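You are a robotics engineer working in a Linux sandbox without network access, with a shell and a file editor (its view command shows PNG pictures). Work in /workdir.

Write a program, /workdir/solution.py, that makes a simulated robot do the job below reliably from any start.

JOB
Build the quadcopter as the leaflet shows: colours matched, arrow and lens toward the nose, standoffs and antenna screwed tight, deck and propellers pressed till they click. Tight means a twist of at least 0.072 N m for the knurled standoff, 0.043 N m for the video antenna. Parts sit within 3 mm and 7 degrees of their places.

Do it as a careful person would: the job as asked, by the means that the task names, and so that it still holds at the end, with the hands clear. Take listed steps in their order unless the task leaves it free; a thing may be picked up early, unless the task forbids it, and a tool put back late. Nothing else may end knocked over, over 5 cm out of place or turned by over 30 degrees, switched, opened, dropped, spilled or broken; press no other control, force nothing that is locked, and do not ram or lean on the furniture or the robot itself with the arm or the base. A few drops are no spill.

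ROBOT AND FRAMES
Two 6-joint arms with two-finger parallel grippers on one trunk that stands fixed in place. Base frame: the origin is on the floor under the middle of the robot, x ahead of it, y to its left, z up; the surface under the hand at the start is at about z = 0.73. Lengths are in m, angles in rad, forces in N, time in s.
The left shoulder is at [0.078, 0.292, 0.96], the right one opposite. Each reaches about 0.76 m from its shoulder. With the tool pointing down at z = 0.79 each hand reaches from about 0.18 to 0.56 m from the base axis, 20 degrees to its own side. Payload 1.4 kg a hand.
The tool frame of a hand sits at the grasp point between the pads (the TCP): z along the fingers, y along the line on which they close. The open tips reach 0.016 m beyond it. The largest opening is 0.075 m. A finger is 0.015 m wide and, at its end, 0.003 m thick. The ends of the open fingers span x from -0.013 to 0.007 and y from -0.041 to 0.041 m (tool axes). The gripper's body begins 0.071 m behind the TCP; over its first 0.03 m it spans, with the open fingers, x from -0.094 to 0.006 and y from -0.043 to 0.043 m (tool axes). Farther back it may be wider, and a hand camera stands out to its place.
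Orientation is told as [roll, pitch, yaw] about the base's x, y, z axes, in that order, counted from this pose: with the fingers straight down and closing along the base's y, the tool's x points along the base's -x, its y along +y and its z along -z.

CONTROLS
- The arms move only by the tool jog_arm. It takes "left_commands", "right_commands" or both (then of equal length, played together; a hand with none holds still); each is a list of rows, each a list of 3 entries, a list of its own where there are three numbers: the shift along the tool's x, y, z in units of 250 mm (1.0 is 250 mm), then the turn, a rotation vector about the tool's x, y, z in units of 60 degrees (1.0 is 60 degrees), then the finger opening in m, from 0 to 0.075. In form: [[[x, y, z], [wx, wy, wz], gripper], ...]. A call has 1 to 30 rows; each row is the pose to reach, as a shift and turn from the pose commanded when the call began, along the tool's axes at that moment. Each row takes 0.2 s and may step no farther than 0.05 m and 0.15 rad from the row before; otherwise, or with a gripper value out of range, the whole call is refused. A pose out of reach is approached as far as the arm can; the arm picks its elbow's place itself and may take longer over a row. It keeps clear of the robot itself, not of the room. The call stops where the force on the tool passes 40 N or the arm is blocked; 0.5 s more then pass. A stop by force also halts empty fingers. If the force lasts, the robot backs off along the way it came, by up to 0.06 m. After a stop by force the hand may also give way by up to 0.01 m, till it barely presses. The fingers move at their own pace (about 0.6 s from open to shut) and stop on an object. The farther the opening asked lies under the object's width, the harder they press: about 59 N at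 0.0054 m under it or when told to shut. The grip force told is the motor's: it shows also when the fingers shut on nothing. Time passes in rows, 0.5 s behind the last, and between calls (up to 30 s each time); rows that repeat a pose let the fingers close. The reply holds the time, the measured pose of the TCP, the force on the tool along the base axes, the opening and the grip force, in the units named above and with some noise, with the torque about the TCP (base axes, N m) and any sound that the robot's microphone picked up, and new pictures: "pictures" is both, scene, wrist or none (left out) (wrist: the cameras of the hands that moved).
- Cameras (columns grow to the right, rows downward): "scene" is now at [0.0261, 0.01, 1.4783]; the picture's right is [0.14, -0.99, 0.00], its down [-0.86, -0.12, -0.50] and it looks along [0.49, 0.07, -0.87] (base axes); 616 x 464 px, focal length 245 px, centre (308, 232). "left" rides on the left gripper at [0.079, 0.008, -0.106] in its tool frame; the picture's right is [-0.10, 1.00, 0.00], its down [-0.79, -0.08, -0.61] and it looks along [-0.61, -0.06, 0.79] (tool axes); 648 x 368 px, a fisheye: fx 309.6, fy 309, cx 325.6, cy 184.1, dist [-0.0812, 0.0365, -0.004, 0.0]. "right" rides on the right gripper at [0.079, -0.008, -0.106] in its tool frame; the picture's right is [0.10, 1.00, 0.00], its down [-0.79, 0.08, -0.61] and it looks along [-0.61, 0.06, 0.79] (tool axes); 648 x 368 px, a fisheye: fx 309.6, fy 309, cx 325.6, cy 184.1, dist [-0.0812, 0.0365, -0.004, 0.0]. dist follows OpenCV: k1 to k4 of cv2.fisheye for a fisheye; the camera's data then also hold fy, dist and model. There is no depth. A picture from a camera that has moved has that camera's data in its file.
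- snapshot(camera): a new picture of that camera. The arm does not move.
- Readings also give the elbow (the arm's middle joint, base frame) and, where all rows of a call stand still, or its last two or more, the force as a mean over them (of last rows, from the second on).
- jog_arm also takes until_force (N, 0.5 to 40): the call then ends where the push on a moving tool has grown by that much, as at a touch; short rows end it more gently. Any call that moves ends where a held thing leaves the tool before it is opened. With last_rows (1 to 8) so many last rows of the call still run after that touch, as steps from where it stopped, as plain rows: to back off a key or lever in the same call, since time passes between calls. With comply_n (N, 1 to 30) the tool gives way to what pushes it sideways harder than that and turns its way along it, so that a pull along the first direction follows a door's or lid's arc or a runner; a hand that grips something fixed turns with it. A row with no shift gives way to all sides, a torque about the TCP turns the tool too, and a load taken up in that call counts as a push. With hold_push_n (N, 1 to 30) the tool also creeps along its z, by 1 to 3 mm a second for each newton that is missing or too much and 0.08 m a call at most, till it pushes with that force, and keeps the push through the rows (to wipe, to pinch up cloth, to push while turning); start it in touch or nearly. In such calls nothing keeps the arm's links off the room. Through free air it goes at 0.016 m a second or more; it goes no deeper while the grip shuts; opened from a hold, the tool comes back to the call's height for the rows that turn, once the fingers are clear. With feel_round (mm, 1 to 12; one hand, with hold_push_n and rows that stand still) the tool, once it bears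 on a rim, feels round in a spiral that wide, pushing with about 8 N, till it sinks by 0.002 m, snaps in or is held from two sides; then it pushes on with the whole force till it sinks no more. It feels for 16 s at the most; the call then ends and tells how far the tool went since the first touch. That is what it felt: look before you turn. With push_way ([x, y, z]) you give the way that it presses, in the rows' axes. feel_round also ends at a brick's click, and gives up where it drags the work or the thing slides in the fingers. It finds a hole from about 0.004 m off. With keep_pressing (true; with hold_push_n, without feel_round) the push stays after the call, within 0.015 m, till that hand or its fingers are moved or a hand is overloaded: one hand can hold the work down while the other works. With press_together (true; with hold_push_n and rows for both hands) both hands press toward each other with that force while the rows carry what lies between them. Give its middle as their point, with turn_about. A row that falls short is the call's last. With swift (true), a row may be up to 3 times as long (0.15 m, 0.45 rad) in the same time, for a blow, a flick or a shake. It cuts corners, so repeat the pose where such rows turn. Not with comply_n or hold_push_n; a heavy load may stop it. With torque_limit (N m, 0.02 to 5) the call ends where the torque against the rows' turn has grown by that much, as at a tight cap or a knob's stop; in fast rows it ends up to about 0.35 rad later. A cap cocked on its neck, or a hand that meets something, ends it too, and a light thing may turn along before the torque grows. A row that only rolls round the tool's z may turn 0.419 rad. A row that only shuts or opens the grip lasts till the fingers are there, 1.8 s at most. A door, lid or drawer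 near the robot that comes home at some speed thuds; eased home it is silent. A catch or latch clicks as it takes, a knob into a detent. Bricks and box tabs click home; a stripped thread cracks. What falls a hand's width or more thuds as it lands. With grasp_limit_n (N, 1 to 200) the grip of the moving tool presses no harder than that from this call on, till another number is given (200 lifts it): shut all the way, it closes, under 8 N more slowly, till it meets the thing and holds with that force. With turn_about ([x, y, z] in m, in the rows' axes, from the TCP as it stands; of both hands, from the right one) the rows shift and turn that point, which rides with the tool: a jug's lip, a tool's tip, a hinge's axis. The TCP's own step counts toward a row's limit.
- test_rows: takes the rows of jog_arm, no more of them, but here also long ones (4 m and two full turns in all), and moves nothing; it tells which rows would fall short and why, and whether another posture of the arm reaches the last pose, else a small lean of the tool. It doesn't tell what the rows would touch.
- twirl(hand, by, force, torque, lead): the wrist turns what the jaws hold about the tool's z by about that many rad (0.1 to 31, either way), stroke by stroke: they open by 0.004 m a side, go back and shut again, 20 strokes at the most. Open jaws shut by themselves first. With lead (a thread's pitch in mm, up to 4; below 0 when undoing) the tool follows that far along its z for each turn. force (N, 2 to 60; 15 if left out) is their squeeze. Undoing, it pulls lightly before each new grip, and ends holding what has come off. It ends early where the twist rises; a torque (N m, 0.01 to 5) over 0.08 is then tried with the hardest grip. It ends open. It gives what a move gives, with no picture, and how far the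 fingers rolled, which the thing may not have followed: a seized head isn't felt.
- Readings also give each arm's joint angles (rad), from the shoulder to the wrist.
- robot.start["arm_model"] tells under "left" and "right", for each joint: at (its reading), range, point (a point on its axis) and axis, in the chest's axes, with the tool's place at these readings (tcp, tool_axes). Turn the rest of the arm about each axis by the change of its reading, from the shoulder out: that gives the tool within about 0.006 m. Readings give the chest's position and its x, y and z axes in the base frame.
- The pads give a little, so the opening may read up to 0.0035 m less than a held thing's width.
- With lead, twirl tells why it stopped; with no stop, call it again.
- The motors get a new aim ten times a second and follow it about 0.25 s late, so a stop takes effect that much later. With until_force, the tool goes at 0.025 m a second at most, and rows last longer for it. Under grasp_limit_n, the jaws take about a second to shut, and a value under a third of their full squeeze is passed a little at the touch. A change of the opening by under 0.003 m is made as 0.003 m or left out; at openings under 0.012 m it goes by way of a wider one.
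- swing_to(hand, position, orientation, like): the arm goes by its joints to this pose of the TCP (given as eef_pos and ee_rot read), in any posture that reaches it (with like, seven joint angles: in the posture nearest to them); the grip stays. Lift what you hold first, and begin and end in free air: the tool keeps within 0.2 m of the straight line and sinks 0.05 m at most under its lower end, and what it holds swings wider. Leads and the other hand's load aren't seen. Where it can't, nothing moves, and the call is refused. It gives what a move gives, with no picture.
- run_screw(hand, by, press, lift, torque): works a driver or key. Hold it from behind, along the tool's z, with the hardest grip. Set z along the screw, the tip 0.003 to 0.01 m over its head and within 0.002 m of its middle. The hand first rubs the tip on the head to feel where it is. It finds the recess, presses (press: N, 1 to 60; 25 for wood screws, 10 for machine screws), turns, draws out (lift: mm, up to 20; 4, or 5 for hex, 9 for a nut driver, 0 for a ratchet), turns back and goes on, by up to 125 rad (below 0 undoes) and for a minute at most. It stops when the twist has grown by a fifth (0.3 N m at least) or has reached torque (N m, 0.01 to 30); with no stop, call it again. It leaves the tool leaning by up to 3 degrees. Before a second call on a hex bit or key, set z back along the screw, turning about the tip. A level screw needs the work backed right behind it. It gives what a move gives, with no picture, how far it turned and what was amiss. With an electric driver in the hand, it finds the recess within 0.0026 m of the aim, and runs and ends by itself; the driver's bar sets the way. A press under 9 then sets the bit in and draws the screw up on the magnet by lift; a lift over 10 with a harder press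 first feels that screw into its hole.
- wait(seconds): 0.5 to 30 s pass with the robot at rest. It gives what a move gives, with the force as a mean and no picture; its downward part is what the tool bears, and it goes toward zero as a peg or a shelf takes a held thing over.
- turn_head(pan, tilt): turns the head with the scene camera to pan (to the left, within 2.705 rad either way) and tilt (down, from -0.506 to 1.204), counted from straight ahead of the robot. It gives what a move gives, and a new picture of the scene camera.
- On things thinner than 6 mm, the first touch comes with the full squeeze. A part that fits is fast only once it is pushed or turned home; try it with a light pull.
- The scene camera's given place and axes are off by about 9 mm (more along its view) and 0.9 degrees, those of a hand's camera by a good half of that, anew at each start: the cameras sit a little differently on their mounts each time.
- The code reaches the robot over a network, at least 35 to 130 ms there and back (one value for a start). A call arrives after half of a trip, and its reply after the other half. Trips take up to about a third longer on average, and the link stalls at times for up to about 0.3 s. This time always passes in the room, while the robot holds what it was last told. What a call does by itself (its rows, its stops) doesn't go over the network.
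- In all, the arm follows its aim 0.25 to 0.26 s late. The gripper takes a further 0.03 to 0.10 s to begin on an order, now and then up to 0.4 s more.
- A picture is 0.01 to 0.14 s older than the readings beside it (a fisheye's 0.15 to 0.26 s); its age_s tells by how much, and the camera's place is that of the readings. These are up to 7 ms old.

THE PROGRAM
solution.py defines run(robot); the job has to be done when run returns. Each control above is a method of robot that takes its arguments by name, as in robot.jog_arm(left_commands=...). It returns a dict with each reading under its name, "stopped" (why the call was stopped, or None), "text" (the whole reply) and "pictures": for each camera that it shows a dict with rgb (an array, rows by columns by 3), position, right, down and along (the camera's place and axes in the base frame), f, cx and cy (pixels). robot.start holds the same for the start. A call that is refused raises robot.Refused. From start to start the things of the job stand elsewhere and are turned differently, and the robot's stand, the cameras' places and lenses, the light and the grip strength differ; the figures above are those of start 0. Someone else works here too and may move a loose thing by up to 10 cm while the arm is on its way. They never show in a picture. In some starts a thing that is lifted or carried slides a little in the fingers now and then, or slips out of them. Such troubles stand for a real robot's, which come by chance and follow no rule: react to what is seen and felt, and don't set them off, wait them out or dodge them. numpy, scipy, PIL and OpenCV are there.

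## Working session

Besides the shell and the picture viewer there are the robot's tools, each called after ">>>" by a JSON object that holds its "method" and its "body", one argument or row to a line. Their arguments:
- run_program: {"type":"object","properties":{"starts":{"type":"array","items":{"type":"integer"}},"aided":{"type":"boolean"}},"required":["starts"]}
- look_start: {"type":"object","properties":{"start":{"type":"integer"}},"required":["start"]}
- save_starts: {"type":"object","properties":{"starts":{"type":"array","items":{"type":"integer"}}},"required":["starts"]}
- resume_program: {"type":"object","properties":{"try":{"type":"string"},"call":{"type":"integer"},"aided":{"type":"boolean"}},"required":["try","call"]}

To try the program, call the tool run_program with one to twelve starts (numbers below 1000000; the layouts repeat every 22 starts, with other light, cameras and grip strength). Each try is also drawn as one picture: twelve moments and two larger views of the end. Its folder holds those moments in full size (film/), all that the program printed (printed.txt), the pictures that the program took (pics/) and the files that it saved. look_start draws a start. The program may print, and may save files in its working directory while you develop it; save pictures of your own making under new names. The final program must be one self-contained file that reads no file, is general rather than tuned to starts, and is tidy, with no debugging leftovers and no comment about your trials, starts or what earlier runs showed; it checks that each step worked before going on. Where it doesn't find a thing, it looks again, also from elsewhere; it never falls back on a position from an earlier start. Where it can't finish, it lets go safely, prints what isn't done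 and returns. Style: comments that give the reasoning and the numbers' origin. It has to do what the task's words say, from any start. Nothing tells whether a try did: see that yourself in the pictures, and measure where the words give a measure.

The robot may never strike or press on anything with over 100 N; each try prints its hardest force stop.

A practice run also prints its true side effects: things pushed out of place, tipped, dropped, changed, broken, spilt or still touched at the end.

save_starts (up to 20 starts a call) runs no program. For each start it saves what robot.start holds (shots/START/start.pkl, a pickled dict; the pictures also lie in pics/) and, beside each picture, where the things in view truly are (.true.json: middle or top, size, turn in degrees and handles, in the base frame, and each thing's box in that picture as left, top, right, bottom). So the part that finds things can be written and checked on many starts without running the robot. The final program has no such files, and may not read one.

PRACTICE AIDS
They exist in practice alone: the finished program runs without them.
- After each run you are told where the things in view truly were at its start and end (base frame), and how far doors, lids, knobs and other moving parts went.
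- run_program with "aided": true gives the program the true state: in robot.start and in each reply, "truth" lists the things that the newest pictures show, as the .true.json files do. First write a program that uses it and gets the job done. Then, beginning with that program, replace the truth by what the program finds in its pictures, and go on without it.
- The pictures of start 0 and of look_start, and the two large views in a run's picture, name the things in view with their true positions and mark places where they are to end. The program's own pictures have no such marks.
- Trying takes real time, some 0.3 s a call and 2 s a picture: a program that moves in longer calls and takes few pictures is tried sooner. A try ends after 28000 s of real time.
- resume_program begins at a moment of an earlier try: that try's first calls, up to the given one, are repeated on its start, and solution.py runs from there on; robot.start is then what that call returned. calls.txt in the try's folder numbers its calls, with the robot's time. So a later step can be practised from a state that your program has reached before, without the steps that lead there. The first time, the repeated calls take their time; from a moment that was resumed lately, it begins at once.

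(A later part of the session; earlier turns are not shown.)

```bash
cd /workdir && cat devtail.py lb.py lq ed.py mk; ls runs | tail -8
```

```text
import pickle, time, traceback
KEEP=('fast','turned','hints','stud','local','errors','found','quality','built','white','q','gap','width')
def state(W):
    B=W.belief.bodies;ix=lambda b:None if b is None else B.index(b)
    return (W.belief.P.astype(np.float32),[{**{k:v for k,v in vars(b).items() if k in KEEP},'_p':ix(getattr(b,'parent',None)),'_h':ix(getattr(b,'held',None)),'_pl':(ix(b.place[0]),b.place[1]) if getattr(b,'place',None) else None} for b in B],W.table,W.site,
            [{k:v for k,v in vars(h.arm).items()} for h in W.hands])
def set_state(W,st):
    B=W.belief.bodies;W.belief.P=st[0].astype(float);W.table,W.site=st[2:4]
    for b,v in zip(B,st[1]):
        v=dict(v);p=v.pop('_p');h=v.pop('_h',None);pl=v.pop('_pl',None);vars(b).update(v)
        if pl: b.place=(B[pl[0]],pl[1])
        if hasattr(b,'parent'): b.parent=None if p is None else B[p]
        if hasattr(b,'held'): b.held=None if h is None else B[h]
    for h,a in zip(W.hands,st[4] if len(st)>4 else []): vars(h.arm).update(a)
    for h in W.hands: h.correct(0)
class Recorder:
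    def __init__(s, robot, n=0):
        s.robot=robot; s.start=robot.start; s.Refused=robot.Refused; s.n=n; s.clock=0
        s.f=open('calls.pkl','wb'); s.put('start',{},robot.start)
    def put(s,name,kw,r):
        if isinstance(r,dict):
            s.clock=r.get('clock',s.clock)
            r=dict(r); r['pictures']={c:{**p,'rgb':cv2.imencode('.png',p['rgb'])[1]} for c,p in r.get('pictures',{}).items()}
        pickle.dump((name,kw,r,time.time(),time.process_time(),s.n),s.f); s.f.flush()
    def __getattr__(s,name):
        def call(**kw):
            s.n+=1
            try: r=getattr(s.robot,name)(**kw)
            except s.Refused as e: s.put(name,kw,str(e)); raise
            s.put(name,kw,r); return r
        return call
def fmt(v,k=1,d=1): return '['+' '.join('%.*f'%(d,x) for x in np.ravel(v)/k)+']'
def fstep(d): return fmt(d[:3],MM)+fmt(d[3:],DEG)
class Dev(Builder):
    def __init__(s,robot,resume=None):
        s.lf=open('log.txt','w');s.sf=open('states.pkl','wb')
        super().__init__(Recorder(robot,resume[0] if resume else 0))
        if resume: set_state(s.world,resume[2]);s.note(robot.start)
        fit=s.world.fit
        def logged(body,picture,*a):
            T=inv(picture.hand.pose)@body.pose;f=fit(body,picture,*a);picture.recall()
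            if s.loud: s.say('    fit',getattr(body,'kind','fingers'),'q%.2f n%d'%(f.quality,f.count),'SHIFT'*bool(f.shifted),fstep(step_between(T,inv(picture.hand.pose)@body.pose)))
            return f
        s.world.fit=logged;s.loud=bool(resume)
    def say(s,*a): print(s.robot.n,'%.0f'%s.robot.clock,*a,file=s.lf,flush=True)
    def keep(s,label): pickle.dump((s.robot.n,label,state(s.world)),s.sf);s.sf.flush()
    def note(s,reply):
        if reply.get('stopped'): s.say('  STOP',reply['stopped'][:130])
        if reply.get('heard'): s.say('  SOUND',reply['heard'])
        if 'out of reach' in reply.get('text',''): s.say('  OUT OF REACH')
        return super().note(reply)
    def look(s,hand):
        s.present();s.keep('look '+hand.name);s.say('  look',hand.name,'gap %.1f'%(hand.gap/MM),'F',fmt(hand.arm.force));return super().look(hand)
    def set_up(s):
        super().set_up();s.loud=True;s.say('found',', '.join('%s %.2f'%(t.kind,t.quality) for t in s.world.things if t.quality<.62))
    def grasp(s,thing,weigh):
        s.keep('pick '+thing.kind)
        def w(p):
            plan=weigh(p)
            if plan.hand: s.say(' plan',thing.kind,fmt(thing.middle,MM,0),plan.hand.name,'lean %.0f cost %.1f'%(np.degrees(np.arccos(-(thing.pose@plan.grip)[2,2])),plan.cost),'to',plan.number,fmt(plan.goal[:3,3],MM,0),'pad',fmt(apply(plan.grip,PAD_MIDDLE),MM),'w %.0f'%(plan.width/MM))
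            return plan
        plan=super().grasp(thing,w);s.say(' gripped, gap %.1f of %.1f'%(plan.hand.gap/MM,plan.width/MM));s.keep('picked '+thing.kind);return plan
    def slide(s,hand,thing,grip,by):
        p=thing.middle;T=thing.pose@grip;s.say(' SLIDE',thing.kind,fmt(p,MM,0),'by',fmt(by,MM,0),hand.name,'lean %.0f roll %.0f'%(np.degrees(np.arccos(-T[2,2])),np.degrees(np.arcsin(T[2,1]))))
        super().slide(hand,thing,grip,by);s.say(' slid',fmt(thing.middle-p,MM,0))
    def push_along(s,hand,poses,force,**o):
        r=super().push_along(hand,poses,force,**o);s.say('   pushed',force,'F',fmt(hand.arm.force),'M',fmt(hand.arm.torque,1,2),'miss',fstep(step_between(poses[-1],hand.pose)),'gap %.1f'%(hand.gap/MM),'turned %.1f'%s.task.turned if s.task else '');return r
    def lean_on(s,hand,force,q=None):
        p=hand.pose[:3,3];r=super().lean_on(hand,force,q);s.say('   leant',force,'F',fmt(hand.arm.force),'moved',fmt(hand.pose[:3,3]-p,MM));return r
    def inspect(s,hand,bearer):
        p=super().inspect(hand,bearer)
        if hand.held and hand.held.place: b,pl=hand.held.place;s.say('   off seat',fstep(step_between(b.pose@pl,hand.held.pose)))
        else: s.say('   frame at',fmt(s.world.frame.pose[:3,3],MM),'%.1f'%(yaw_of(s.world.frame.pose)/DEG))
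        return p
    def offset(s,thing,bearer,place):
        d=super().offset(thing,bearer,place)
        if s.robot.n!=getattr(s,'_n',0): s._n=s.robot.n;s.say('   at',fmt(d,MM),'lead %.1f'%SEATS[thing.kind][2],'F',fmt(thing.parent.arm.force))
        return d
    def lower(s,hand,bearer,place):
        ok=super().lower(hand,bearer,place);s.say('   lowered',ok);return ok
    def descend(s,hand,T,*a):
        n=s.robot.n;z=super().descend(hand,T,*a);s.say('   descended',s.robot.n-n,fmt(hand.pose[:3,3]-T[:3,3],MM),'F',fmt(hand.arm.force));return z
    def sits(s,t,bearer,place):
        m=pose(None,t.shape.middle);ok=super().sits(t,bearer,place);s.say('   sits',ok,fstep(step_between(bearer.pose@place@m,t.pose@m)));return ok
    def look_at(s,at): s.say(' look_at',fmt(at,MM,0));s.loud=False;super().look_at(at);s.loud=True;s.missing()
    def look_everywhere(s,*a): s.say(' look_everywhere');s.keep('everywhere');s.loud=False;super().look_everywhere(*a);s.loud=True;s.missing()
    def missing(s): s.say(' missing',[t.kind for t in s.world.things if not t.found]);s.keep('reviewed')
    def attempt(s,step,*a):
        label=a[0] if a else step.__name__
        s.keep('step '+label);s.say('STEP',label,'cpu %.0f'%time.process_time())
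        try: s.recover();step(*a)
        except Exception as e:
            s.troubled=True;s.fails=getattr(s,'fails',0)+1
            if isinstance(e,Trouble): s.say('TROUBLE',e);print(s.robot.n,str(e)[:50],end=' | ')
            else: s.say('CRASH',traceback.format_exc());print(s.robot.n,'CRASH',repr(e)[:60],end=' | ')
            return False
        for h in s.hands: h.arm.wary=0.0
        return True
    def build(s):
        undone=[]
        for kind in STEPS:
            left=lambda:not all(t.fast for t in s.world.all(kind));n=getattr(s,'fails',0)
            while left() and getattr(s,'fails',0)<min(n+3+KINDS[kind],14): s.attempt(s.advance,kind)
            if left(): undone.append(kind);s.task=None
        return undone
def resume_state(run,n):
    f=open('/workdir/runs/%s/states.pkl'%run,'rb');out=None
    while True:
        try: c=pickle.load(f)
        except EOFError: return out
        if c[0]==n: out=c
# helpers for looking at logged runs
exec(open('boot.py').read())
exec(open('devtail.py').read().split('class Recorder')[0])
class Log:
    def __init__(s,run):
        s.run=run=glob.glob('runs/%s*'%run.replace('_','_start'))[0][5:];s.C={(c[5] if len(c)>5 else i):c for i,c in enumerate(calls(run,False))};s.S=[]
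        f=open(f'runs/{run}/states.pkl','rb')
        while True:
            try: s.S.append(pickle.load(f))
            except (EOFError,pickle.UnpicklingError): break
        s.W=World([Arm(n,s.C[min(s.C)][2]) for n in('left','right')])
    def at(s,n):
        c=[x for x in s.S if x[0]<=n][-1];set_state(s.W,c[2]);return s.W
    def look(s,n,fingers=True):
        "state at look n and its picture"
        c=[x for x in s.S if x[0]<=n and x[1].startswith('look')][-1];W=s.W;set_state(W,c[2]);h=W.hands[c[1]=='look right']
        k=min(i for i in s.C if i>c[0] and s.C[i][0]=='snapshot')
        for i in range(c[0]+1,k):
            for x in W.hands: x.arm.read(s.C[i][2]);x.stand(x.arm.q,x.arm.gap)
        d=dict(s.C[k][2]['pictures'][h.name]);d['rgb']=cv2.imdecode(d['rgb'],1);p=Picture(h,d);p.beside=W.other(h).pieces();p.develop()
        if fingers: W.observe_fingers(p)
        return W,h,p
    def looks(s): return [x[0] for x in s.S if x[1].startswith('look')]
def full(p,W=None,things=(),sc=2,text=''):
    im=cv2.resize((255*(p.rgb[:,:,::-1]/255.)**.7).astype(np.uint8),None,fx=sc,fy=sc,interpolation=cv2.INTER_CUBIC)
    for t in things:
        e=Outline(p,t.pieces(),p.hand.pieces()+[x for o in W.known(t) for x in o.pieces()])
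        for q in (e.uv+.5)*sc-.5: cv2.circle(im,(int(round(q[0]*16)),int(round(q[1]*16))),14,(0,255,0),-1,cv2.LINE_AA,4)
    im=np.ascontiguousarray(im[::-1,::-1]);cv2.putText(im,text,(3,14),0,.5,(0,255,255),1);return im
def ortho(p,T,half,z=0,size=400,grid=5,axes=(0,1),centre=(0,0)):
    u,v=np.meshgrid(np.linspace(-half,half,size)+centre[0],np.linspace(half,-half,size)+centre[1]);P=np.full((size,size,3),z,float);P[...,axes[0]]=u;P[...,axes[1]]=v
    im=sample(p.rgb,p.project(apply(T,P*MM)),cv2.INTER_CUBIC)[...,::-1];im=(255*(im/max(1.,np.percentile(im,99))).clip(0,1)**.8).astype(np.uint8)
    for a in np.arange(-200,200,grid):
        for b in np.arange(-200,200,grid):
            x,y=(a-centre[0]+half)/(2*half)*(size-1),(half-b+centre[1])/(2*half)*(size-1)
            if 0<=x<size and 0<=y<size: cv2.circle(im,(int(round(x)),int(round(y))),1 if a or b else 3,(0,0,255) if a%10==0 and b%10==0 else (255,255,0),-1)
    return im
def fmt(v,k=1,d=1): return '['+' '.join('%.*f'%(d,x) for x in np.ravel(v)/k)+']'
def fstep(d): return fmt(d[:3],MM)+fmt(d[3:],DEG)
def crop(p,at,size=300,half=75,text='',W=None,things=()):
    im=full(p,W,things,2);uv=p.project(np.array([at]))[0]*2;H,Wd=im.shape[:2];c=np.array([Wd-uv[0],H-uv[1]])
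    M=np.array([[1,0,2*half-c[0]],[0,1,2*half-c[1]]])*size/(4*half);im=cv2.warpAffine(im,M,(size,size),flags=cv2.INTER_CUBIC);cv2.putText(im,text,(3,14),0,.5,(0,255,255),1);return im
def sheet(ims,cols):
    ims=list(ims)+[ims[0]*0]*(-len(ims)%cols);cv2.imwrite('v/a.png',np.vstack([np.hstack(ims[k:k+cols]) for k in range(0,len(ims),cols)]))
def nearest(W,kind,at): return min(W.all(kind),key=lambda t:norm(t.middle-at))
#!/bin/bash
# lq run from to : log without fits
awk -v a=$2 -v b=$3 '$1>=a && $1<=b' runs/${1/_/_start}/log.txt | grep -vE "fit fingers|^[^0-9]| look (left|right)" | cut -d' ' -f1,3- | sed -E 's/  */ /g; s/ lead [0-9.]*//' | cut -c1-${4:-140}
def sub(f,a,b):
    f=f if '.' in f else [x for x in __import__('glob').glob('/workdir/src/%s_*.py'%f)][0]
    s=open(f).read();assert s.count(a)==1,(f,s.count(a),a);open(f,'w').write(s.replace(a,b))
def between(f,a,z,b):
    "replace from a up to (not including) z"
    f=f if '.' in f else [x for x in __import__('glob').glob('/workdir/src/%s_*.py'%f)][0]
    s=open(f).read();assert s.count(a)==1,(f,s.count(a),a);i=s.index(a);j=s.index(z,i+1) if z else len(s);open(f,'w').write(s[:i]+b+s[j:])
#!/bin/bash
cd /workdir; cat src/*.py devtail.py ${1:-ex.py} > solution.py; python3 -m py_compile solution.py
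015_start54
015_start55
015_start63
015_start78
016_start20
016_start21
016_start69
016_start70
```

```bash
cd /workdir && cat src/d_arm.py src/h_ground.py
```

```text
# ---------------------------------------------------------------------------
# The arms. Links and joint ranges are those of robot.start["arm_model"].
# ---------------------------------------------------------------------------

JOINT_LOW = np.array([-2.583, -1.536, 0.035, -1.536, 0.035, -2.059])
JOINT_HIGH = np.array([3.019, 2.059, 3.054, 1.536, 3.107, 2.059])
LINKS = np.array([(0.02, 0, 0), (0, 0, 0.264), (-0.06, 0, 0.245), (0, 0, 0.074), (0.044, 0, 0.1663)])
# The weights (N) that each joint bears: of the elbow, the two parts of the wrist, and the hand.
WEIGHTS = np.triu(np.ones((6, 4)), -1)[[0, 1, 2, 3, 4, 4]] * (12.3, 4.9, 3.9, 6.9)
# How far a joint trails its aim while it moves (rad): its friction over its stiffness (N m/rad). The shoulder's
# friction grows with its load (rad for each N m). A joint sticks and slips, so a step finer than FINEST does more harm than good.
TRAIL = np.array([0.004, 0.0046, 0.005, 0.004, 0.004, 0.003])
TRAIL_BY_LOAD = np.array([0, 0.0009, 0, 0, 0, 0])
STIFFNESS = np.array([80, 80, 80, 10, 10, 10])
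FINEST = np.array([0.0012, 0.0008, 0.001, 0.0015, 0.0025, 0.003])
WIDEST = 0.075
FULL = 200  # as a limit to the grip's force, this lifts it
DOWN = np.diag([-1.0, 1.0, -1.0])  # the tool's axes with the fingers straight down
BALLS = np.r_[np.full(12, 0.042), 0.072, 0.042, 0.042]  # radii
# The robot refuses poses at which it would meet itself. By test_rows, it takes its hand as these balls (place in
# the tool's axes, and radius), and its trunk ends in a shelf with this front and top. That is true to 4 mm.
HAND_BALLS = np.array([(83, 0, -127, 25), (-45, 0, -115, 53)] + [
    (x, side * y, z, r) for side in (1, -1) for x, y, z, r in ((-86, 55, -62, 19), (-2, 38, 0, 20), (-2, 52, -56, 22), (-36, 28, -59, 46))]) * MM
SHELF = (0.156, 0.857)


class Arm:
    """The kinematics of one arm, its readings, and what it was last told."""

    def __init__(self, name, reply):
        self.name = name
        self.side = 1 if name == "right" else -1
        self.base = np.array([0.06, -0.3 * self.side, 0.96])
        self.parked = np.array([-0.1 if name == "right" else -0.5, 0.1, 1.7, 1.25, np.pi / 2, 0])
        self.read(reply)
        self.aim, self.opening, self.limit = self.q.copy(), min(self.gap, WIDEST), FULL
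        self.astray = False  # whether the robot has changed its aim by itself
        self.wary = 0.0  # more room to keep from the robot's own body, after it has refused a pose

    def chain(self, q):
        """Points on the six joint axes, the axes, and the tool's pose."""
        A = rot_z(self.side * q[..., 0])
        p = self.base + A @ LINKS[0]
        points, axes = [self.base + 0 * p], [self.side * A[..., 2]]
        for k in (1, 2, 3):
            points.append(p)
            axes.append(A[..., 1])
            A = A @ rot_y(q[..., k])
            p = p + A @ LINKS[k]
        B = A @ rot_x(self.side * (q[..., 4] - np.pi / 2)) @ rot_z(self.side * q[..., 5])
        axes += [self.side * A[..., 0], self.side * B[..., 2]]
        return np.stack(points + [p, p], axis=-2), np.stack(axes, axis=-2), pose(B, p + B @ LINKS[4])

    def forward(self, q):
        return self.chain(q)[2]

    def jacobian(self, q, point):
        points, axes, _ = self.chain(q)
        return np.vstack([np.cross(axes, point - points).T, axes.T])

    def loads(self, q):
        """Roughly, the torques of the arm's weight, taken to sit at the elbow, the wrist and the hand."""
        points, axes, T = self.chain(q)
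        masses = np.concatenate([points[..., 2:5, :], (T @ (-0.03, 0, -0.1, 1))[..., None, :3]], axis=-2)
        moments = WEIGHTS @ masses - WEIGHTS.sum(axis=1)[:, None] * points
        return moments[..., 0] * axes[..., 1] - moments[..., 1] * axes[..., 0]

    def balls(self, q):
        """The middles of balls that cover the arm from the shoulder to the wrist, then the palm, the camera and the fingers."""
        points, axes, T = self.chain(q)
        shoulder, elbow, fourth, wrist = (points[..., k, :] for k in (1, 2, 3, 4))
        links = [a + (b - a) * k / 4 for a, b in ((shoulder, elbow), (elbow, fourth)) for k in range(4)]
        hand = [(T @ (x, 0, z, 1))[..., :3] for x, z in ((-0.044, -0.085), (0.07, -0.113), (-0.01, -0.02))]
        return np.stack([shoulder - 0.06 * UP] + links + [fourth, wrist, wrist - 0.063 * self.side * axes[..., 4, :]] + hand, axis=-2)

    def clearance(self, q, gap):
        """The room between the hand and the robot's own upper arm and trunk."""
        T, links = self.forward(q), self.balls(q)
        at = HAND_BALLS[:, :3] @ T[..., :3, :3].swapaxes(-1, -2) + T[..., None, :3, 3]
        at += np.sign(HAND_BALLS[:, 1:2]) * (T[..., :3, 1] * np.maximum(np.asarray(gap)[..., None] - 0.04, 0) / 2)[..., None, :]
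        shelf = np.linalg.norm(np.maximum(np.concatenate([at, links[..., 9:12, :]], axis=-2)[..., ::2] - SHELF, 0), axis=-1)
        own = distances(links[..., :8, :], at).min(axis=-2) - BALLS[0] - HAND_BALLS[:, 3]
        return np.minimum(own.min(axis=-1), (shelf - np.r_[HAND_BALLS[:, 3], BALLS[9:12]]).min(axis=-1))

    def trail(self, q):
        return TRAIL + TRAIL_BY_LOAD * np.abs(self.loads(q))

    def inverse(self, T):
        """The elbow-up joint angles for a tool pose; out of reach, the elbow is straight."""
        wrist = T[..., :3, 3] - T[..., :3, :3] @ LINKS[4] - self.base
        heading = np.arctan2(wrist[..., 1], wrist[..., 0])
        M = rot_z(-heading) @ T[..., :3, :3]
        pitch = np.arctan2(M[..., 0, 2], M[..., 2, 2]) % (2 * np.pi)
        out = np.hypot(wrist[..., 0], wrist[..., 1]) - LINKS[0, 0] - LINKS[3, 2] * np.sin(pitch)
        up = wrist[..., 2] - LINKS[3, 2] * np.cos(pitch)
        a, b = LINKS[1, 2], np.hypot(LINKS[2, 0], LINKS[2, 2])
        bend = np.arccos(np.clip((out * out + up * up - a * a - b * b) / (2 * a * b), -1, 1))
        shoulder = np.arctan2(out, up) - np.arctan2(b * np.sin(bend), a + b * np.cos(bend))
        elbow = bend + np.arctan2(-LINKS[2, 0], LINKS[2, 2])
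        return np.stack([self.side * heading, shoulder, elbow, pitch - shoulder - elbow,
                         np.pi / 2 - self.side * np.arcsin(np.clip(M[..., 1, 2], -1, 1)),
                         self.side * np.arctan2(M[..., 1, 0], M[..., 1, 1])], axis=-1)

    def read(self, reply):
        """The joints read in steps of 1.5 mrad; the TCP's place, given to 0.1 mm, refines them."""
        q = np.delete(reply[self.name + "_joint angles"], 2)
        p = self.forward(q)[:3, 3]
        J = self.jacobian(q, p)[:3]
        miss = np.array(reply[self.name + "_eef_pos"]) - p
        self.q = q + J.T @ np.linalg.solve(J @ J.T + np.eye(3) * 0.1 ** 2, miss)
        self.gap = reply[self.name + "_finger_gap"]
        self.squeeze = reply[self.name + "_finger_force"]
        self.force = np.array(reply.get(self.name + "_mean force") or reply[self.name + "_ft_force"])
        self.torque = np.array(reply[self.name + "_wrist_torque"])

    def aims_along(self, path):
        """Aims that draw each joint along the path against its friction; one that is there is left alone."""
        aims, aim, at = [], self.q, self.q
        for q, trail in zip(path, self.trail(np.array(path))):
            moves = np.abs(q - at) > FINEST
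            aim = np.where(moves, q + np.sign(q - at) * trail, aim)
            at = np.where(moves, q, at)
            aims.append(aim)
        return aims

    def learn(self, step):
        """The robot doesn't tell its aim, but in free air that lies just ahead of each joint's last step."""
        trail = self.trail(self.q)
        miss = np.where(np.abs(step) < 0.003, np.clip(self.aim, self.q - trail, self.q + trail), self.q + np.sign(step) * trail) - self.aim
        self.aim = self.aim + np.clip(np.abs(miss) / 0.012, 0.8 if self.astray else 0.3, 0.8) * miss
        self.astray = False

    def fill(self, aims):
        """The aims with more between them, so that no row passes 0.05 m or 0.15 rad."""
        rows, last = [], self.aim
        for aim in np.clip(aims, JOINT_LOW + 0.01, JOINT_HIGH - 0.01):
            for n in range(1, 200):
                between = np.linspace(last, aim, n + 1)
                poses = self.forward(between)
                steps = np.array([step_between(A, B) for A, B in zip(poses, poses[1:])]).reshape(-1, 2, 3)
                if (np.linalg.norm(steps, axis=2) < (0.048, 0.144)).all():
                    break
            rows += list(between[1:])
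            last = aim
        return rows

    def rows(self, aims, opening):
        poses = inv(self.forward(self.aim)) @ self.forward(np.array(aims))
        return [[(T[:3, 3] / 0.25).tolist(), (vector_of(T[:3, :3]) / (60 * DEG)).tolist(), float(opening)]
                for T in poses]


# ---------------------------------------------------------------------------
# Room for the hands. The table is a map of heights, so a hand that clears it at
# the bottom of its way also clears it all the way straight down and up.
# ---------------------------------------------------------------------------

def hand_skin():
    """Points on the hand with the side of their finger (or 0) and their distance from the tips, sparser with that."""
    body = [box(-94, 7, -44, 44, -101, -61, ""), rod(-44, 0, 30, -140, -101, ""), box(0, 70, -12, 12, -123, -107, ""),
            turned(box(-16, 16, -25, 25, -16, 16, ""), rot_y(-38 * DEG), (84, 0, -113))]
    random, found = np.random.default_rng(0), []
    for side, solids in ((1, finger_solids(1)), (-1, finger_solids(-1)), (0, body)):
        shape = Shape([(points, "finger") for points, _ in solids])
        faces = np.vstack([points[ConvexHull(points).simplices] for points, _ in solids]) * MM
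        points = np.vstack([shape.corners, shape.points, *(random.dirichlet(np.ones(3), 60) @ faces)])
        while len(points):
            away = norm(points[0] - (0, 0, 0.016))
            found.append((*points[0], side, away))
            points = points[np.linalg.norm(points - points[0], axis=1) > 0.0017 + 0.11 * away]
    return np.array(found)


SKIN = hand_skin()
CLEARANCES = np.array([0.8, 1.6, 2.6, 4, 6, 9, 13, 18, 24]) * MM
CRAMPED = np.array([np.inf, 7, 3.5, 1.6, 0.7, 0.25, 0])  # the cost of passing only so many of these clearances


def disc(radius):
    x = np.arange(-int(radius), int(radius) + 1)
    return (np.hypot(x, x[:, None]) <= radius).astype(np.uint8)


class Ground:
    """Heights over the table in tenths of a mm, on cells of 1 mm."""

    def __init__(self, pieces, low, high):
        self.low = np.array(low, float)
        self.top = np.zeros(np.rint((high - self.low) / MM).astype(int), np.uint16)
        self.wide = None
        for shape, T in pieces:
            corners = apply(T, shape.corners)[:, :2]
            a, b = self.cells(corners.min(axis=0)), np.add(self.cells(corners.max(axis=0)), 1)
            x, y = np.meshgrid(*[self.low[k] + np.arange(a[k], b[k]) * MM for k in (0, 1)], indexing="ij")
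            self.fill((slice(a[0], b[0]), slice(a[1], b[1])), heights(shape, T, x, y)[0])

    def cells(self, points):
        return tuple(np.clip(((points[..., k] - float(self.low[k])) * 1000 + 0.5).astype(np.int32), 0, self.top.shape[k] - 1) for k in (0, 1))

    def fill(self, where, z):
        self.top[where] = np.maximum(self.top[where], (z - TABLE) * 1e4)

    def wall_in(self, table):
        """A wall may stand 15 mm from the table's right edge, and other furniture a little beyond its left one."""
        half = SHAPES["table"].high[1]
        self.fill(np.s_[:, :self.cells(table - half - 0.012)[1]], 2.0)
        self.fill(np.s_[:, self.cells(table + half + 0.13)[1]:], TABLE + 0.15)

    def widen(self):
        """The map widened by each clearance, and raised by a part of it."""
        layers, top, done = [], self.top, 0
        for r in CLEARANCES / MM:
            top = cv2.dilate(self.top, disc(r + 0.3)) if r < 5 else cv2.dilate(top, disc(r - done))
            layers.append(top + (top > 0) * np.uint16(4 * r))
            done = r
        self.wide = np.array(layers).ravel()
        self.widest = cv2.dilate(self.top, np.ones((2 * int(BALLS[0] / MM) + 13,) * 2, np.uint8))

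    def passes(self, points, away):
        """How many clearances each set of points passes. Points far from the fingertips, whose place is
        less sure, begin at a wider one."""
        if self.wide is None:
            self.widen()
        i, j = self.cells(points)
        index = i * self.top.shape[1] + j + (np.digitize(away, (0.022, 0.045, 0.075)) * self.top.size).astype(np.int32)
        z = (points[..., 2] - TABLE) * 1e4
        passed, left = np.zeros(len(points), int), np.arange(len(points))
        for k in range(len(CRAMPED) - 1, 0, -1):
            clear = (self.wide.take(index[left] + (k - 1) * self.top.size) <= z[left]).all(axis=1)
            passed[left[clear]], left = k, left[~clear]
        return passed

    def cramp(self, poses, gaps):
        """The cost of the hand's lack of room at each pose."""
        cost = np.zeros(len(poses))
        for k in range(0, len(poses), 500):
            T, gap = poses[k:k + 500].astype(np.float32), np.broadcast_to(gaps, len(poses))[k:k + 500]
            points = np.c_[SKIN[:, :3], np.ones(len(SKIN)), SKIN[:, 3]].astype(np.float32) @ np.concatenate(
                [T[:, :3].transpose(0, 2, 1), (T[:, :3, 1] * gap[:, None] / 2)[:, None].astype(np.float32)], axis=1)
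            points[..., 2] -= 0.03 * np.maximum(SKIN[:, 4] - 0.01, 0)
            lowest = points[..., 2].min(axis=1) - TABLE
            cost[k:k + 500] = np.inf
            above = np.flatnonzero(lowest > 0)
            cost[k + above] = CRAMPED[self.passes(points[above], SKIN[:, 4])] + 0.8 * np.exp(-lowest[above] / 0.0015)
        return cost

    def bars(self, balls):
        """Whether the links and motors of each arm come too near."""
        if self.wide is None:
            self.widen()
        return (self.widest[self.cells(balls[..., 4:12, :])] > (balls[..., 4:12, 2] - BALLS[0] - TABLE) * 1e4).any(axis=-1)

    def room(self):
        """From each cell to the nearest that isn't bare."""
        return cv2.distanceTransform((self.top == 0).astype(np.uint8), cv2.DIST_L2, 3) * MM


def joint_bounds(q):
    """The elbow is kept from straightening and folding, and the fourth joint from where it sticks."""
    low, high = JOINT_LOW + 0 * q, JOINT_HIGH + 0 * q
    low[..., 2], high[..., 2], high[..., 3] = 0.42, 2.54, np.clip(1.34 + 0.3 * (q[..., 2] - 0.8), 1.34, 1.46)
    return low, high


def strain(hand, q, gap, spare=0.04):
    """The costs of postures near the joints' ends or the robot's body, infinite where they leave less than spare (rad)."""
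    low, high = joint_bounds(q)
    margin = np.minimum(q - low, high - q) - spare
    cost, i = np.full(len(q), np.inf), np.flatnonzero(margin.min(axis=1) > 0)
    apart = hand.arm.clearance(q[i], np.broadcast_to(gap, len(q))[i]) - 0.008 - spare / 10 - hand.arm.wary
    cost[i] = 1.5 * (np.maximum(1 - margin[i] / 0.25, 0) ** 2).sum(axis=1) + np.where(apart < 0, np.inf, 1.5 * np.maximum(1 - apart / 0.03, 0) ** 2)
    return cost


def between_arms(balls, others):
    """The room between two arms."""
    return (distances(balls[..., 7:, :], others[..., 4:, :]) - BALLS[7:, None] - BALLS[4:]).min(axis=(-1, -2))
```

```bash
cd /workdir && cat src/c_parts.py src/aa_paint.py; cat boot.py
```

```text
# ---------------------------------------------------------------------------
# The things of the job, measured in close pictures (mm). Each has z up as it
# is built in; the frame's nose, the arrow and the lens point along y.
# ---------------------------------------------------------------------------

DIAGONALS = [np.pi / 4 + k * np.pi / 2 for k in range(4)]
PATCHES = ["red", "blue", "red", "blue"]
STUD, PEG, PIN, MOTOR = 33.94, 16.97, 18.38, 127.3  # from the frame's middle, along a diagonal
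BED = 14.3  # the frame's upper face
# The leaflet is an A3 sheet; the middles of its figures and of its blank spots, leftward and upward.
LEAFLET_LEAN = rot_y(30 * DEG)
FIGURES = [(164, 219), (-159, 222), (164, 120), (83, 132), (4, 132), (-78, 125), (-159, 130), (165, 36), (42, 50), (-119, 46)]
BLANKS = [(102, 78), (-18, 78), (102, 18), (-18, 18), (-60, 46), (-180, 46), (192, 18), (138, 18), (110, 156), (32, 156),
          (-24, 156), (108, 106), (56, 106), (-22, 106), (-130, 282), (-180, 282), (-60, 20), (-180, 76)]


def fourfold(*solids):
    return [turned(solid, rot_z(a)) for a in DIAGONALS for solid in solids]


def post(x, r, z0, z1, paint="steel"):
    return lathe(x, 0, [(r, z0), (r, z1 - 1), (r - 1, z1)], paint, 12)


def hole(x, r, z):
    return rod(x, 0, r, z, z + 0.05, "hole", 12)


def frame_solids():
    body = [(s * x, t * y) for s in (1, -1) for t in (1, -1) for x, y in ((32, 34), (18, 42.5))]
    solids = [prism(body, BED - 3, BED, "black"), box(-18, 18, -88, 78, BED - 3, BED, "black")]
    solids += [turned(box(10, 38.2, -6.15, 6.15, BED, BED + 0.1, paint), rot_z(a))
               for a, paint in zip(DIAGONALS, PATCHES)]
    solids += fourfold(post(STUD, 2, BED, BED + 16.5), post(PEG, 1.6, BED, BED + 6.3),
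                       rod(34.5, 0, 5.7, 0, BED - 3, "hole"))
    solids += [box(-11.6, 11.6, y - 4.7, y + 4.7, 0, BED - 3, "hole") for y in (64, -72)]
    solids += fence(12, 49, 73, 2.5, BED, BED + 9, "orange")[:3] + [box(-12, 12, 73, 75.5, BED, BED + 4.3, "orange")]
    solids += fence(14, -63, -45, 2.5, BED, BED + 8, "orange")
    return solids + [rod(0, -79, 6, BED, BED + 4, "brass"), rod(0, -79, 2.7, BED + 4, BED + 10, "brass", 12)]


def motor_arm_solids(paint):
    """Along x, with the origin where the frame's middle will be."""
    top = BED + 5.2
    return [box(11, MOTOR, -7.95, 7.95, BED, top, "black"), rod(MOTOR, 0, 14.9, BED - 0.3, top - 0.3, "black", 24),
            rod(MOTOR, 0, 13.4, top - 0.3, 24, "hole", 24),
            lathe(MOTOR, 0, [(13.7, 24), (13.7, 37), (11.5, 39.1)], paint, 24), post(MOTOR, 2, 39.1, 47.5),
            box(71.9, 84.2, -8.4, 8.4, BED - 0.45, top + 0.45, paint), hole(PEG, 2.2, top), hole(STUD, 2.2, top),
            lathe(MOTOR, 0, [(8.5, -0.3), (11.1, BED - 0.3)], "hole")]


def propeller_solids(paint, twist):
    blade = np.array([(x, s * w, 3.44 + s * w * twist + d) for x, w in ((5.6, 4.1), (27.7, 8), (50, 5.9), (62, 1.95))
                      for s in (1, -1) for d in (-0.6, 0.6)]), paint
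    return [lathe(0, 0, [(6.55, 0), (6.55, 12), (5.6, 15.2), (3.1, 17.3)], paint), blade, turned(blade, rot_z(np.pi))]


def bevelled(x, y, height, e, paint):
    return np.array([(s * (x - a), t * (y - b), z) for s in (1, -1) for t in (1, -1)
                     for a, b, d in ((0, e, e), (e, 0, e), (e, e, 0)) for z in (d, height - d)]), paint


def power_board_solids():
    chips = [box(x - 2.4, x + 2.4, y - 2, y + 2, 8.8, 8.9, "chip") for x in (-7, 0, 7) for y in (-13, -5, 5, 13)]
    pads = [box(x - 2.1, x + 2.1, -9.5, 9.5, 8.8, 8.9, "pad") for x in (-15.6, 15.6)]
    return [box(-18, 18, -18, 18, 0, 7.4, "slate"), box(-18, 18, -18, 18, 7.4, 8.8, "green")] + chips + pads + fourfold(hole(PIN, 1.75, 8.8))


def finger_solids(side):
    """One finger in the tool's axes, with its pad at y = 0."""
    kink = [(-25.8, 0.6, -9), (-25.8, 3.6, -9), (6, 0.5, -9), (6, 6.5, -9)]
    tip = [(x, y, z) for x, z in ((-7.4, 16), (4.5, 16), (6, 14)) for y in (0.4, 2.7)]
    back = [(-48, 0.9, -39.2), (-48, 11, -39.2), (-48, 2.4, -60), (-48, 22, -60)]
    root = [(5.7, 0.7, -60), (6.8, 22.9, -51), (6, 25.8, -60)]
    slide = [(x, y, z) for x, z in ((-62, -47), (-95, -54), (-95, -66), (-48, -66)) for y in (0, 20)]
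    return [turned((np.array(points, float) * [1, side, 1], "finger"), rot_y(0.5 * DEG), (0.3, 0, 0))
            for points in (tip + kink, kink + back + root, back + slide)]


SHAPES = {
    "frame": Shape(frame_solids()),
    "red arm": Shape(motor_arm_solids("red")),
    "blue arm": Shape(motor_arm_solids("blue")),
    "clamp plate": Shape([box(-29, 29, -29, 29, 0, 3, "grey")] + fourfold(hole(STUD, 2.2, 3), rod(PIN, 0, 1.3, 3, 25.5, "steel", 12))),
    "standoff": Shape([lathe(0, 0, [(5.2, 0), (6, 8), (6, 22), (5.2, 30)], "brass"), post(0, 2, 30, 36), hole(0, 2.2, -0.05)]),
    "power board": Shape(power_board_solids()),
    "flight controller": Shape([box(-18, 18, -18, 18, 0, 11.5, "purple"), box(-3.5, 3.5, -15, 1, 11.5, 11.6, "label"),
                                prism([(-9.8, 1), (9.8, 1), (0, 15.4)], 11.5, 11.6, "label")] + fourfold(hole(PIN, 1.8, 11.5))),
    "receiver": Shape([bevelled(13, 8, 19, 0.8, "yellow")]),
    "nose camera": Shape([box(-11, 11, -11, 11, 0, 22.4, "white"), turned(rod(0, 0, 6.4, 11, 22.3, "hole"), rot_x(-np.pi / 2), (0, 0, 12.5))]),
    "antenna": Shape([lathe(0, 0, [(6, 0), (6, 8), (3.3, 10.7)], "brass"), rod(0, 0, 2.25, 10.7, 54.3, "black", 12),
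                      lathe(0, 0, [(6, 54.3), (7.5, 55.8), (7.5, 70.8), (6, 72.3)], "teal")]),
    "deck": Shape([box(-29, 29, -35, 35, 0, 3, "black")] + fence(15.8, -31, 31, 3, 3, 12.6, "orange") + fourfold(hole(STUD, 2.75, 3))),
    "battery": Shape([bevelled(15, 30, 27.3, 1.6, "pack"), box(-11.2, 11.2, -23.4, 23.4, 27.3, 27.4, "print")]),
    "red propeller": Shape(propeller_solids("red", 0.32)),
    "blue propeller": Shape(propeller_solids("blue", -0.32)),
    "bar": Shape([box(-111.5, 111.5, -12.5, 12.5, 0, 11.5, "white")], 2.5),
    "stand": Shape([box(-102.5, 102.5, -35, 35, 0, 2, "white")] + [box(x - 20.5, x + 20.5, -20.5, 20.5, 2, 11, "white") for x in (-57, 57)], 2.5),
    "rack": Shape([box(-113, 113, -20, 20, 0, 2, "white")] + [rod(46 * k, 0, 1.5, 2, 8, "white", 6) for k in range(-2, 3)], 2.5),
    "leaflet": Shape([turned(box(0, 1, -210, 210, 0, 297, "white"), LEAFLET_LEAN)], 8),
    "table": Shape([box(-352, 352, -510, 510, -25, 0, "table")], 8),
}
# The things and their numbers, those that are easiest to tell first.
KINDS = {"frame": 1, "red arm": 2, "blue arm": 2, "red propeller": 2, "blue propeller": 2, "deck": 1,
         "flight controller": 1, "power board": 1, "receiver": 1, "battery": 1, "antenna": 1, "standoff": 4,
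         "stand": 1, "bar": 1, "rack": 1, "clamp plate": 1, "nose camera": 1}
FLAT = ("stand", "bar", "rack")  # things may lie on these
FIXED = FLAT + ("leaflet",)
LANDMARKS = ("frame", "red propeller", "blue propeller", "power board", "receiver", "battery")
SYMMETRY = {"clamp plate": 4, "power board": 2, "receiver": 2, "battery": 2, "deck": 2, "red propeller": 2,
            "blue propeller": 2, "standoff": 16, "antenna": 16, "stand": 2, "bar": 2, "rack": 2}
# In how many turns each is tried once it is found, as its outline from above hardly tells them apart.
TURNS = {"frame": 2, "flight controller": 4, "power board": 2, "receiver": 6, "nose camera": 12, "battery": 4}
# Where things go: what bears them, their places on it (mm), and from how far above these they are guided.
CORNERS = [(STUD * np.cos(a), STUD * np.sin(a)) for a in DIAGONALS]
SEATS = {
    "red arm": ("frame", [pose(rot_z(a)) for a in DIAGONALS[::2]], 16.5),
    "blue arm": ("frame", [pose(rot_z(a)) for a in DIAGONALS[1::2]], 16.5),
    "clamp plate": ("frame", [pose(None, (0, 0, 20.7 * MM))], 10.1),
    "standoff": ("frame", [pose(None, np.array([x, y, 23.7]) * MM) for x, y in CORNERS], 7.1),
    "power board": ("clamp plate", [pose(None, (0, 0, 3 * MM))], 22.5),
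    "flight controller": ("clamp plate", [pose(None, (0, 0, 11.8 * MM))], 13.7),
    "receiver": ("frame", [pose(None, np.array([0, -54, BED]) * MM)], 8),
    "nose camera": ("frame", [pose(None, np.array([0, 61, BED]) * MM)], 9),
    "antenna": ("frame", [pose(None, np.array([0, -79, 18.8]) * MM)], 6.8),
    "deck": ("frame", [pose(None, (0, 0, 53.7 * MM))], 6),
    "battery": ("deck", [pose(None, (0, 0, 3 * MM))], 9.6),
    "red propeller": ("red arm", [pose(None, np.array([MOTOR, 0, 39.1]) * MM)], 8.4),
    "blue propeller": ("blue arm", [pose(None, np.array([MOTOR, 0, 39.1]) * MM)], 8.4),
}
FINGERS = [Shape(finger_solids(side), 1.5) for side in (1, -1)]
PALM = Shape([box(-94, 7, -44, 44, -84, -61, "finger"), rod(-44, 0, 30, -198, -84, "finger")], 8)
for _finger in FINGERS:  # only the free ends are true enough to be fitted
    _finger.rank[(_finger.points[:, 2] < -0.05) | (_finger.points[:, 0] < -0.04)] = np.inf


# ---------------------------------------------------------------------------
# Colours relative to the table's: log brightness of upper and of side faces and
# its spread; hue as red - green and green - blue, and its spread along and across.
# ---------------------------------------------------------------------------

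PAINTS = {
    "table": (0.05, -0.25, 0.10, 0.000, 0.000, 0.020, 0.020),
    "black": (-0.86, -1.06, 0.21, -0.020, -0.090, 0.045, 0.030),
    "orange": (-0.35, -0.66, 0.22, 0.470, 0.280, 0.130, 0.035),
    "red": (-0.47, -0.80, 0.22, 0.660, -0.005, 0.180, 0.035),
    "blue": (-0.33, -0.67, 0.20, -0.220, -0.590, 0.140, 0.030),
    "steel": (-0.05, -0.30, 0.35, -0.020, -0.090, 0.070, 0.090),
    "brass": (-0.20, -0.40, 0.22, 0.170, 0.420, 0.090, 0.020),
    "grey": (-0.02, -0.25, 0.11, -0.050, -0.116, 0.022, 0.012),
    "green": (-0.62, -0.75, 0.18, -0.360, 0.200, 0.110, 0.050),
    "purple": (-0.29, -0.60, 0.17, 0.105, -0.560, 0.140, 0.022),
    "white": (0.36, -0.10, 0.13, -0.032, -0.078, 0.020, 0.012),
    "yellow": (-0.10, -0.35, 0.18, 0.150, 0.550, 0.100, 0.020),
    "teal": (-0.29, -0.45, 0.18, -0.460, 0.035, 0.110, 0.030),
    "hole": (-1.00, -1.50, 0.30, -0.010, -0.030, 0.050, 0.035),
    "finger": (-0.85, -1.05, 0.28, -0.025, -0.070, 0.040, 0.020),
    "slate": (-0.50, -0.74, 0.22, -0.050, 0.010, 0.060, 0.050),
    "chip": (-0.98, -1.00, 0.20, -0.250, 0.090, 0.120, 0.040),
    "pad": (-0.30, -0.40, 0.18, -0.010, 0.310, 0.070, 0.080),
    "pack": (-0.52, -0.88, 0.14, -0.023, -0.065, 0.036, 0.016),
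    "print": (0.32, 0.05, 0.18, -0.026, -0.048, 0.022, 0.012),
    "label": (0.48, 0.20, 0.16, -0.034, -0.125, 0.050, 0.025),
}
PAINT_NO = {name: i for i, name in enumerate(PAINTS)}
exec(open('dev.py').read())
S9=[44,45,46,47,48,49,57,58,59,60,61,62]
SA=S9+[50,51,52,53,54,55,78,63]
def load(s,run=None,n=16):
    run=run or ('009' if s in S9 else '015')
    C=calls(f'{run}_start{s}');W=World([Arm(n,C[0][2]) for n in('left','right')]);pics=[]
    for name,kw,r,*_ in C[1:]:
        if name=='snapshot':
            h=W.hands[kw['camera']=='right'];p=Picture(h,r['pictures'][h.name]);p.beside=W.hands[kw['camera']!='right'].pieces();pics.append(p)
            if len(pics)==n: break
        else:
            for h in W.hands: h.arm.read(r);h.stand(h.arm.q,h.arm.gap)
    return W,pics
KEEP=('stud','local','errors','found','quality','built','white','q','gap')
def state(W):
    B=W.belief.bodies
    return W.belief.P.copy(),[{**{k:v for k,v in vars(b).items() if k in KEEP},'_p':B.index(b.parent) if getattr(b,'parent',None) is not None else None} for b in B],W.table,W.site
def set_state(W,st):
    B=W.belief.bodies;W.belief.P=st[0].astype(float);W.table,W.site=st[2:4]
    for b,v in zip(B,st[1]):
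        v=dict(v);p=v.pop('_p');vars(b).update(v)
        if hasattr(b,'parent'): b.parent=None if p is None else B[p]
    for h in W.hands: h.correct(0)
def reload(s,pics=True):
    if pics: W,pics=load(s)
    else:
        r=pickle.load(open('shots/0/start.pkl','rb'));W=World([Arm(n,r) for n in('left','right')]);pics=[]
    set_state(W,pickle.load(open(f'v/w{s}.pkl','rb')))
    for p in pics: p.recall();p.develop()
    return W,pics
def rays_at(lens,uv):
    flat=(uv-lens.centre)/lens.f;a=np.linspace(0,1.5,200);off=np.interp(np.linalg.norm(flat,axis=-1),lens.bent(a),a)[...,None]
    return np.concatenate([unit(flat)*np.sin(off),np.cos(off)],axis=-1)
def pixels(p,pieces,others):
    m=p.covered(pieces);v,u=np.nonzero(cv2.dilate(m,np.ones((5,5),np.uint8)));r=rays_at(p.lens,np.c_[u,v].astype(float))@p.camera[:3,:3].T
    d,pa,n=cast(pieces,p.eye,r);d2=cast(others,p.eye,r)[0];pa=np.where(d<d2,pa,0)
    lab=np.zeros(m.shape,np.uint8);lab[v,u]=pa;k=np.ones((3,3),np.uint8)
    ok=(cv2.erode(lab,k)==cv2.dilate(lab,k))[v,u]&(pa>0)&p.lens.shows(np.c_[u,v])
    return np.c_[pa,n[:,2],p.level[v,u],p.hue[v,u]][ok]
def compare(W,s,least=.66):
    T=truth(s);out=[]
    for t in W.things:
        c=[x for x in T if x[0]==t.kind]
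        if not t.found: out.append(t.kind+' MISSING');continue
        txt='%s %.2f'%(t.kind[:3]+t.kind.split()[-1][:1],t.quality)
        if c:
            x=min(c,key=lambda x:norm(apply(x[1],t.shape.middle)-t.middle));d=norm(apply(x[1],t.shape.middle)-t.middle)/MM;n=SYMMETRY.get(t.kind,1)
            a=wrap((yaw_of(t.pose)-yaw_of(x[1]))*n)/n/DEG
            if d>18 or abs(a)>6: txt+=' OFF %.0f/%.0f'%(d,a)
        if t.quality<least or 'OFF' in txt: out.append(txt)
    return ', '.join(out)
def show(W,t,p,size=220,**kw):
    p.recall();e=Outline(p,t.pieces(),p.hand.pieces()+[x for o in W.known(t) for x in o.pieces()]);return overlay(p,e.uv if len(e) else p.project(t.middle[None]),size=size,**kw)
def topview(W,text='',sc=.62):
    im=np.full((720,1240,3),200,np.uint8);P=lambda p:np.rint(np.stack([(.62-p[...,1])*1000,(.82-p[...,0])*1000],-1)).astype(np.int32)
    h=SHAPES['table'].high;cv2.rectangle(im,tuple(P(W.table+h)),tuple(P(W.table-h)),(255,255,255),-1)
    for a in W.hands: cv2.circle(im,tuple(P(a.arm.base)),470,(170,170,170),1);cv2.circle(im,tuple(P(a.arm.base)),600,(170,170,170),1)
    if W.site is not None:
        for q in P(apply(W.site,FOOTPRINT)): cv2.circle(im,tuple(q),2,(255,0,255),-1)
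    for t in sorted(W.known(),key=lambda t:t.middle[2]-(t.kind in FIXED)):
        for hull,pa in zip(t.shape.hulls,t.shape.paint):
            top,_,_,a,b=TONES[pa][:5];l=np.exp(top)*150;c=np.clip([l-l*(a+2*b)/3,l+l*(b-a)/3,l+l*(2*a+b)/3],0,255)
            cv2.fillConvexPoly(im,cv2.convexHull(P(apply(t.pose,hull))),c.tolist())
        if not t.built and t.kind.split()[-1] not in('arm','propeller')+FIXED: cv2.putText(im,t.kind.split()[-1][:4]+' %.0f'%(W.bottom(t)*1000-730),tuple(P(t.middle)+(12,-12)),0,.6,(0,0,255),1,cv2.LINE_AA)
    cv2.putText(im,text,(10,30),0,1,(0,0,0),2);return cv2.resize(im,None,fx=sc,fy=sc,interpolation=cv2.INTER_AREA)
```

```bash
cd /workdir && grep -n "SLIDE\| slid " runs/016_start*/log.txt | cut -c1-170; ./lq 016_69 905 945; echo; ./lq 016_70 820 860
```

```text
runs/016_start21/log.txt:127:168 306  SLIDE blue arm [715 -220 745] by [-111 46 0] right lean 46 roll -46
runs/016_start21/log.txt:146:194 370  SLIDE blue arm [709 -218 742] by [-111 46 0] right lean 53 roll 34
runs/016_start21/log.txt:165:220 431  SLIDE blue arm [708 -217 742] by [-111 46 0] right lean 46 roll 46
runs/016_start21/log.txt:187:249 501  SLIDE blue arm [709 -218 742] by [-74 31 0] right lean 52 roll -34
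runs/016_start69/log.txt:768:911 1750  SLIDE receiver [771 -401 739] by [-85 85 0] right lean 56 roll 56
runs/016_start70/log.txt:426:555 1137  SLIDE standoff [660 -429 736] by [-111 46 0] right lean 37 roll -25
runs/016_start70/log.txt:830:828 1667  SLIDE battery [759 -348 744] by [-85 85 0] right lean 52 roll 34
runs/016_start70/log.txt:1037:909 1813  SLIDE blue propeller [745 486 739] by [-120 0 0] left lean 46 roll -46
906 fit frame q0.57 n747 SHIFT [-1.8 1.1 0.1][-0.1 -0.1 -0.3]
906 fit clamp plate q0.65 n130 [0.1 0.1 -0.0][0.1 -0.1 -0.1]
906 frame at [363.5 -49.7 730.3] -89.8
906 fit flight controller q0.78 n202 [0.1 -0.2 -0.8][0.1 -0.7 -0.3]
906 sits True [-0.3 0.0 1.1][-0.1 -0.1 0.5]
906 fit flight controller q0.78 n202 [-0.1 -0.0 -0.4][-0.0 -0.1 -0.5]
906 STEP receiver cpu 188
911 fit receiver q0.93 n57 [-0.4 -0.6 0.3][-0.1 -1.5 1.2]
911 SLIDE receiver [771 -401 739] by [-85 85 0] right lean 56 roll 56
916 descended 3 [2.9 -0.4 2.0] F [-1.4 0.4 1.3]
917 leant 4 F [-1.6 -0.2 5.2] moved [-0.8 0.5 -2.3]
918 pushed 4 F [2.6 -2.1 -0.1] M [-0.04 0.01 -0.01] miss [-9.8 -7.4 -17.8][-0.3 3.1 -1.1] gap 7.8 turned 0.0
922 fit receiver q0.07 n61 [0.0 0.0 0.0][0.0 0.0 0.0]
922 fit receiver q0.06 n63 [0.0 0.0 0.0][0.0 0.0 0.0]
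922 fit receiver q0.07 n58 [0.0 0.0 0.0][0.0 0.0 0.0]
922 fit receiver q0.07 n63 [0.0 0.0 0.0][0.0 0.0 0.0]
922 fit receiver q0.07 n64 [0.0 0.0 0.0][0.0 0.0 0.0]
922 fit receiver q0.07 n60 [0.0 0.0 0.0][0.0 0.0 0.0]
922 fit receiver q0.07 n59 [0.0 0.0 0.0][0.0 0.0 0.0]
922 TROUBLE the receiver isn't where it was
922 STEP receiver cpu 193
923 look_at [677 -324 739]
924 CRASH Traceback (most recent call last):
924 STEP receiver cpu 194
924 look_at [677 -324 739]
924 CRASH Traceback (most recent call last):
924 STEP receiver cpu 195
924 look_at [677 -324 739]
924 CRASH Traceback (most recent call last):
924 STEP nose camera cpu 195
924 plan nose camera [638 -180 741] right lean 30 cost 7.6 to None [364 58 730] pad [0.0 3.0 13.3] w 22
930 descended 2 [0.4 1.3 -2.8] F [-3.3 -0.1 1.8]
931 gripped, gap 21.1 of 22.0
938 descended 1 [2.4 0.9 1.2] F [-0.3 -0.9 0.2]
943 plan nose camera [361 63 741] right lean 0 cost 1.9 to 0 [424 -49 745] pad [0.0 0.0 20.2] w 22

820 leant 11 F [1.1 1.0 12.1] moved [-1.3 -1.4 -3.3]
821 STOP stopped in row 5 (right hand): the arm was blocked; the commanded pose is now the measured one
821 SOUND snap
821 leant 19 F [0.1 0.6 3.0] moved [1.0 1.2 2.0]
824 STEP battery cpu 161
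828 SLIDE battery [759 -348 744] by [-85 85 0] right lean 52 roll 34
832 descended 3 [2.9 -1.1 1.7] F [-4.6 0.1 2.1]
833 leant 4 F [-4.5 0.8 4.9] moved [-0.8 1.1 -2.2]
834 pushed 4 F [2.7 -0.7 0.0] M [-0.06 -0.01 -0.02] miss [-15.7 -7.9 -25.7][-1.2 4.8 -0.6] gap 7.8 turned 0.0
837 TROUBLE the battery isn't where it was
837 STEP battery cpu 168
838 look_at [659 -271 744]
839 CRASH Traceback (most recent call last):
839 STEP battery cpu 169
839 look_at [659 -271 744]
839 CRASH Traceback (most recent call last):
839 STEP battery cpu 169
839 look_at [659 -271 744]
839 CRASH Traceback (most recent call last):
839 STEP red propeller cpu 169
839 plan red propeller [328 318 739] left lean 8 cost 3.8 to 3 [315 117 770] pad [0.0 0.0 9.3] w 13
845 descended 1 [-2.9 -0.2 -0.6] F [-0.7 0.5 1.2]
846 gripped, gap 13.1 of 13.1
849 off seat [-2.6 3.6 30.6][0.5 0.6 -3.2]
851 at [-1.2 0.2 7.5] F [-1.2 2.0 5.4]
854 at [2.3 0.1 7.8] F [0.4 1.4 2.6]
856 off seat [1.5 0.5 16.5][0.2 0.1 0.3]
858 at [0.1 0.4 3.4] F [0.6 -1.1 0.1]
859 at [0.2 -0.2 1.6] F [-0.1 1.0 3.7]
859 lowered True
860 leant 11 F [-0.2 0.3 10.9] moved [-0.3 0.8 -1.6]
```

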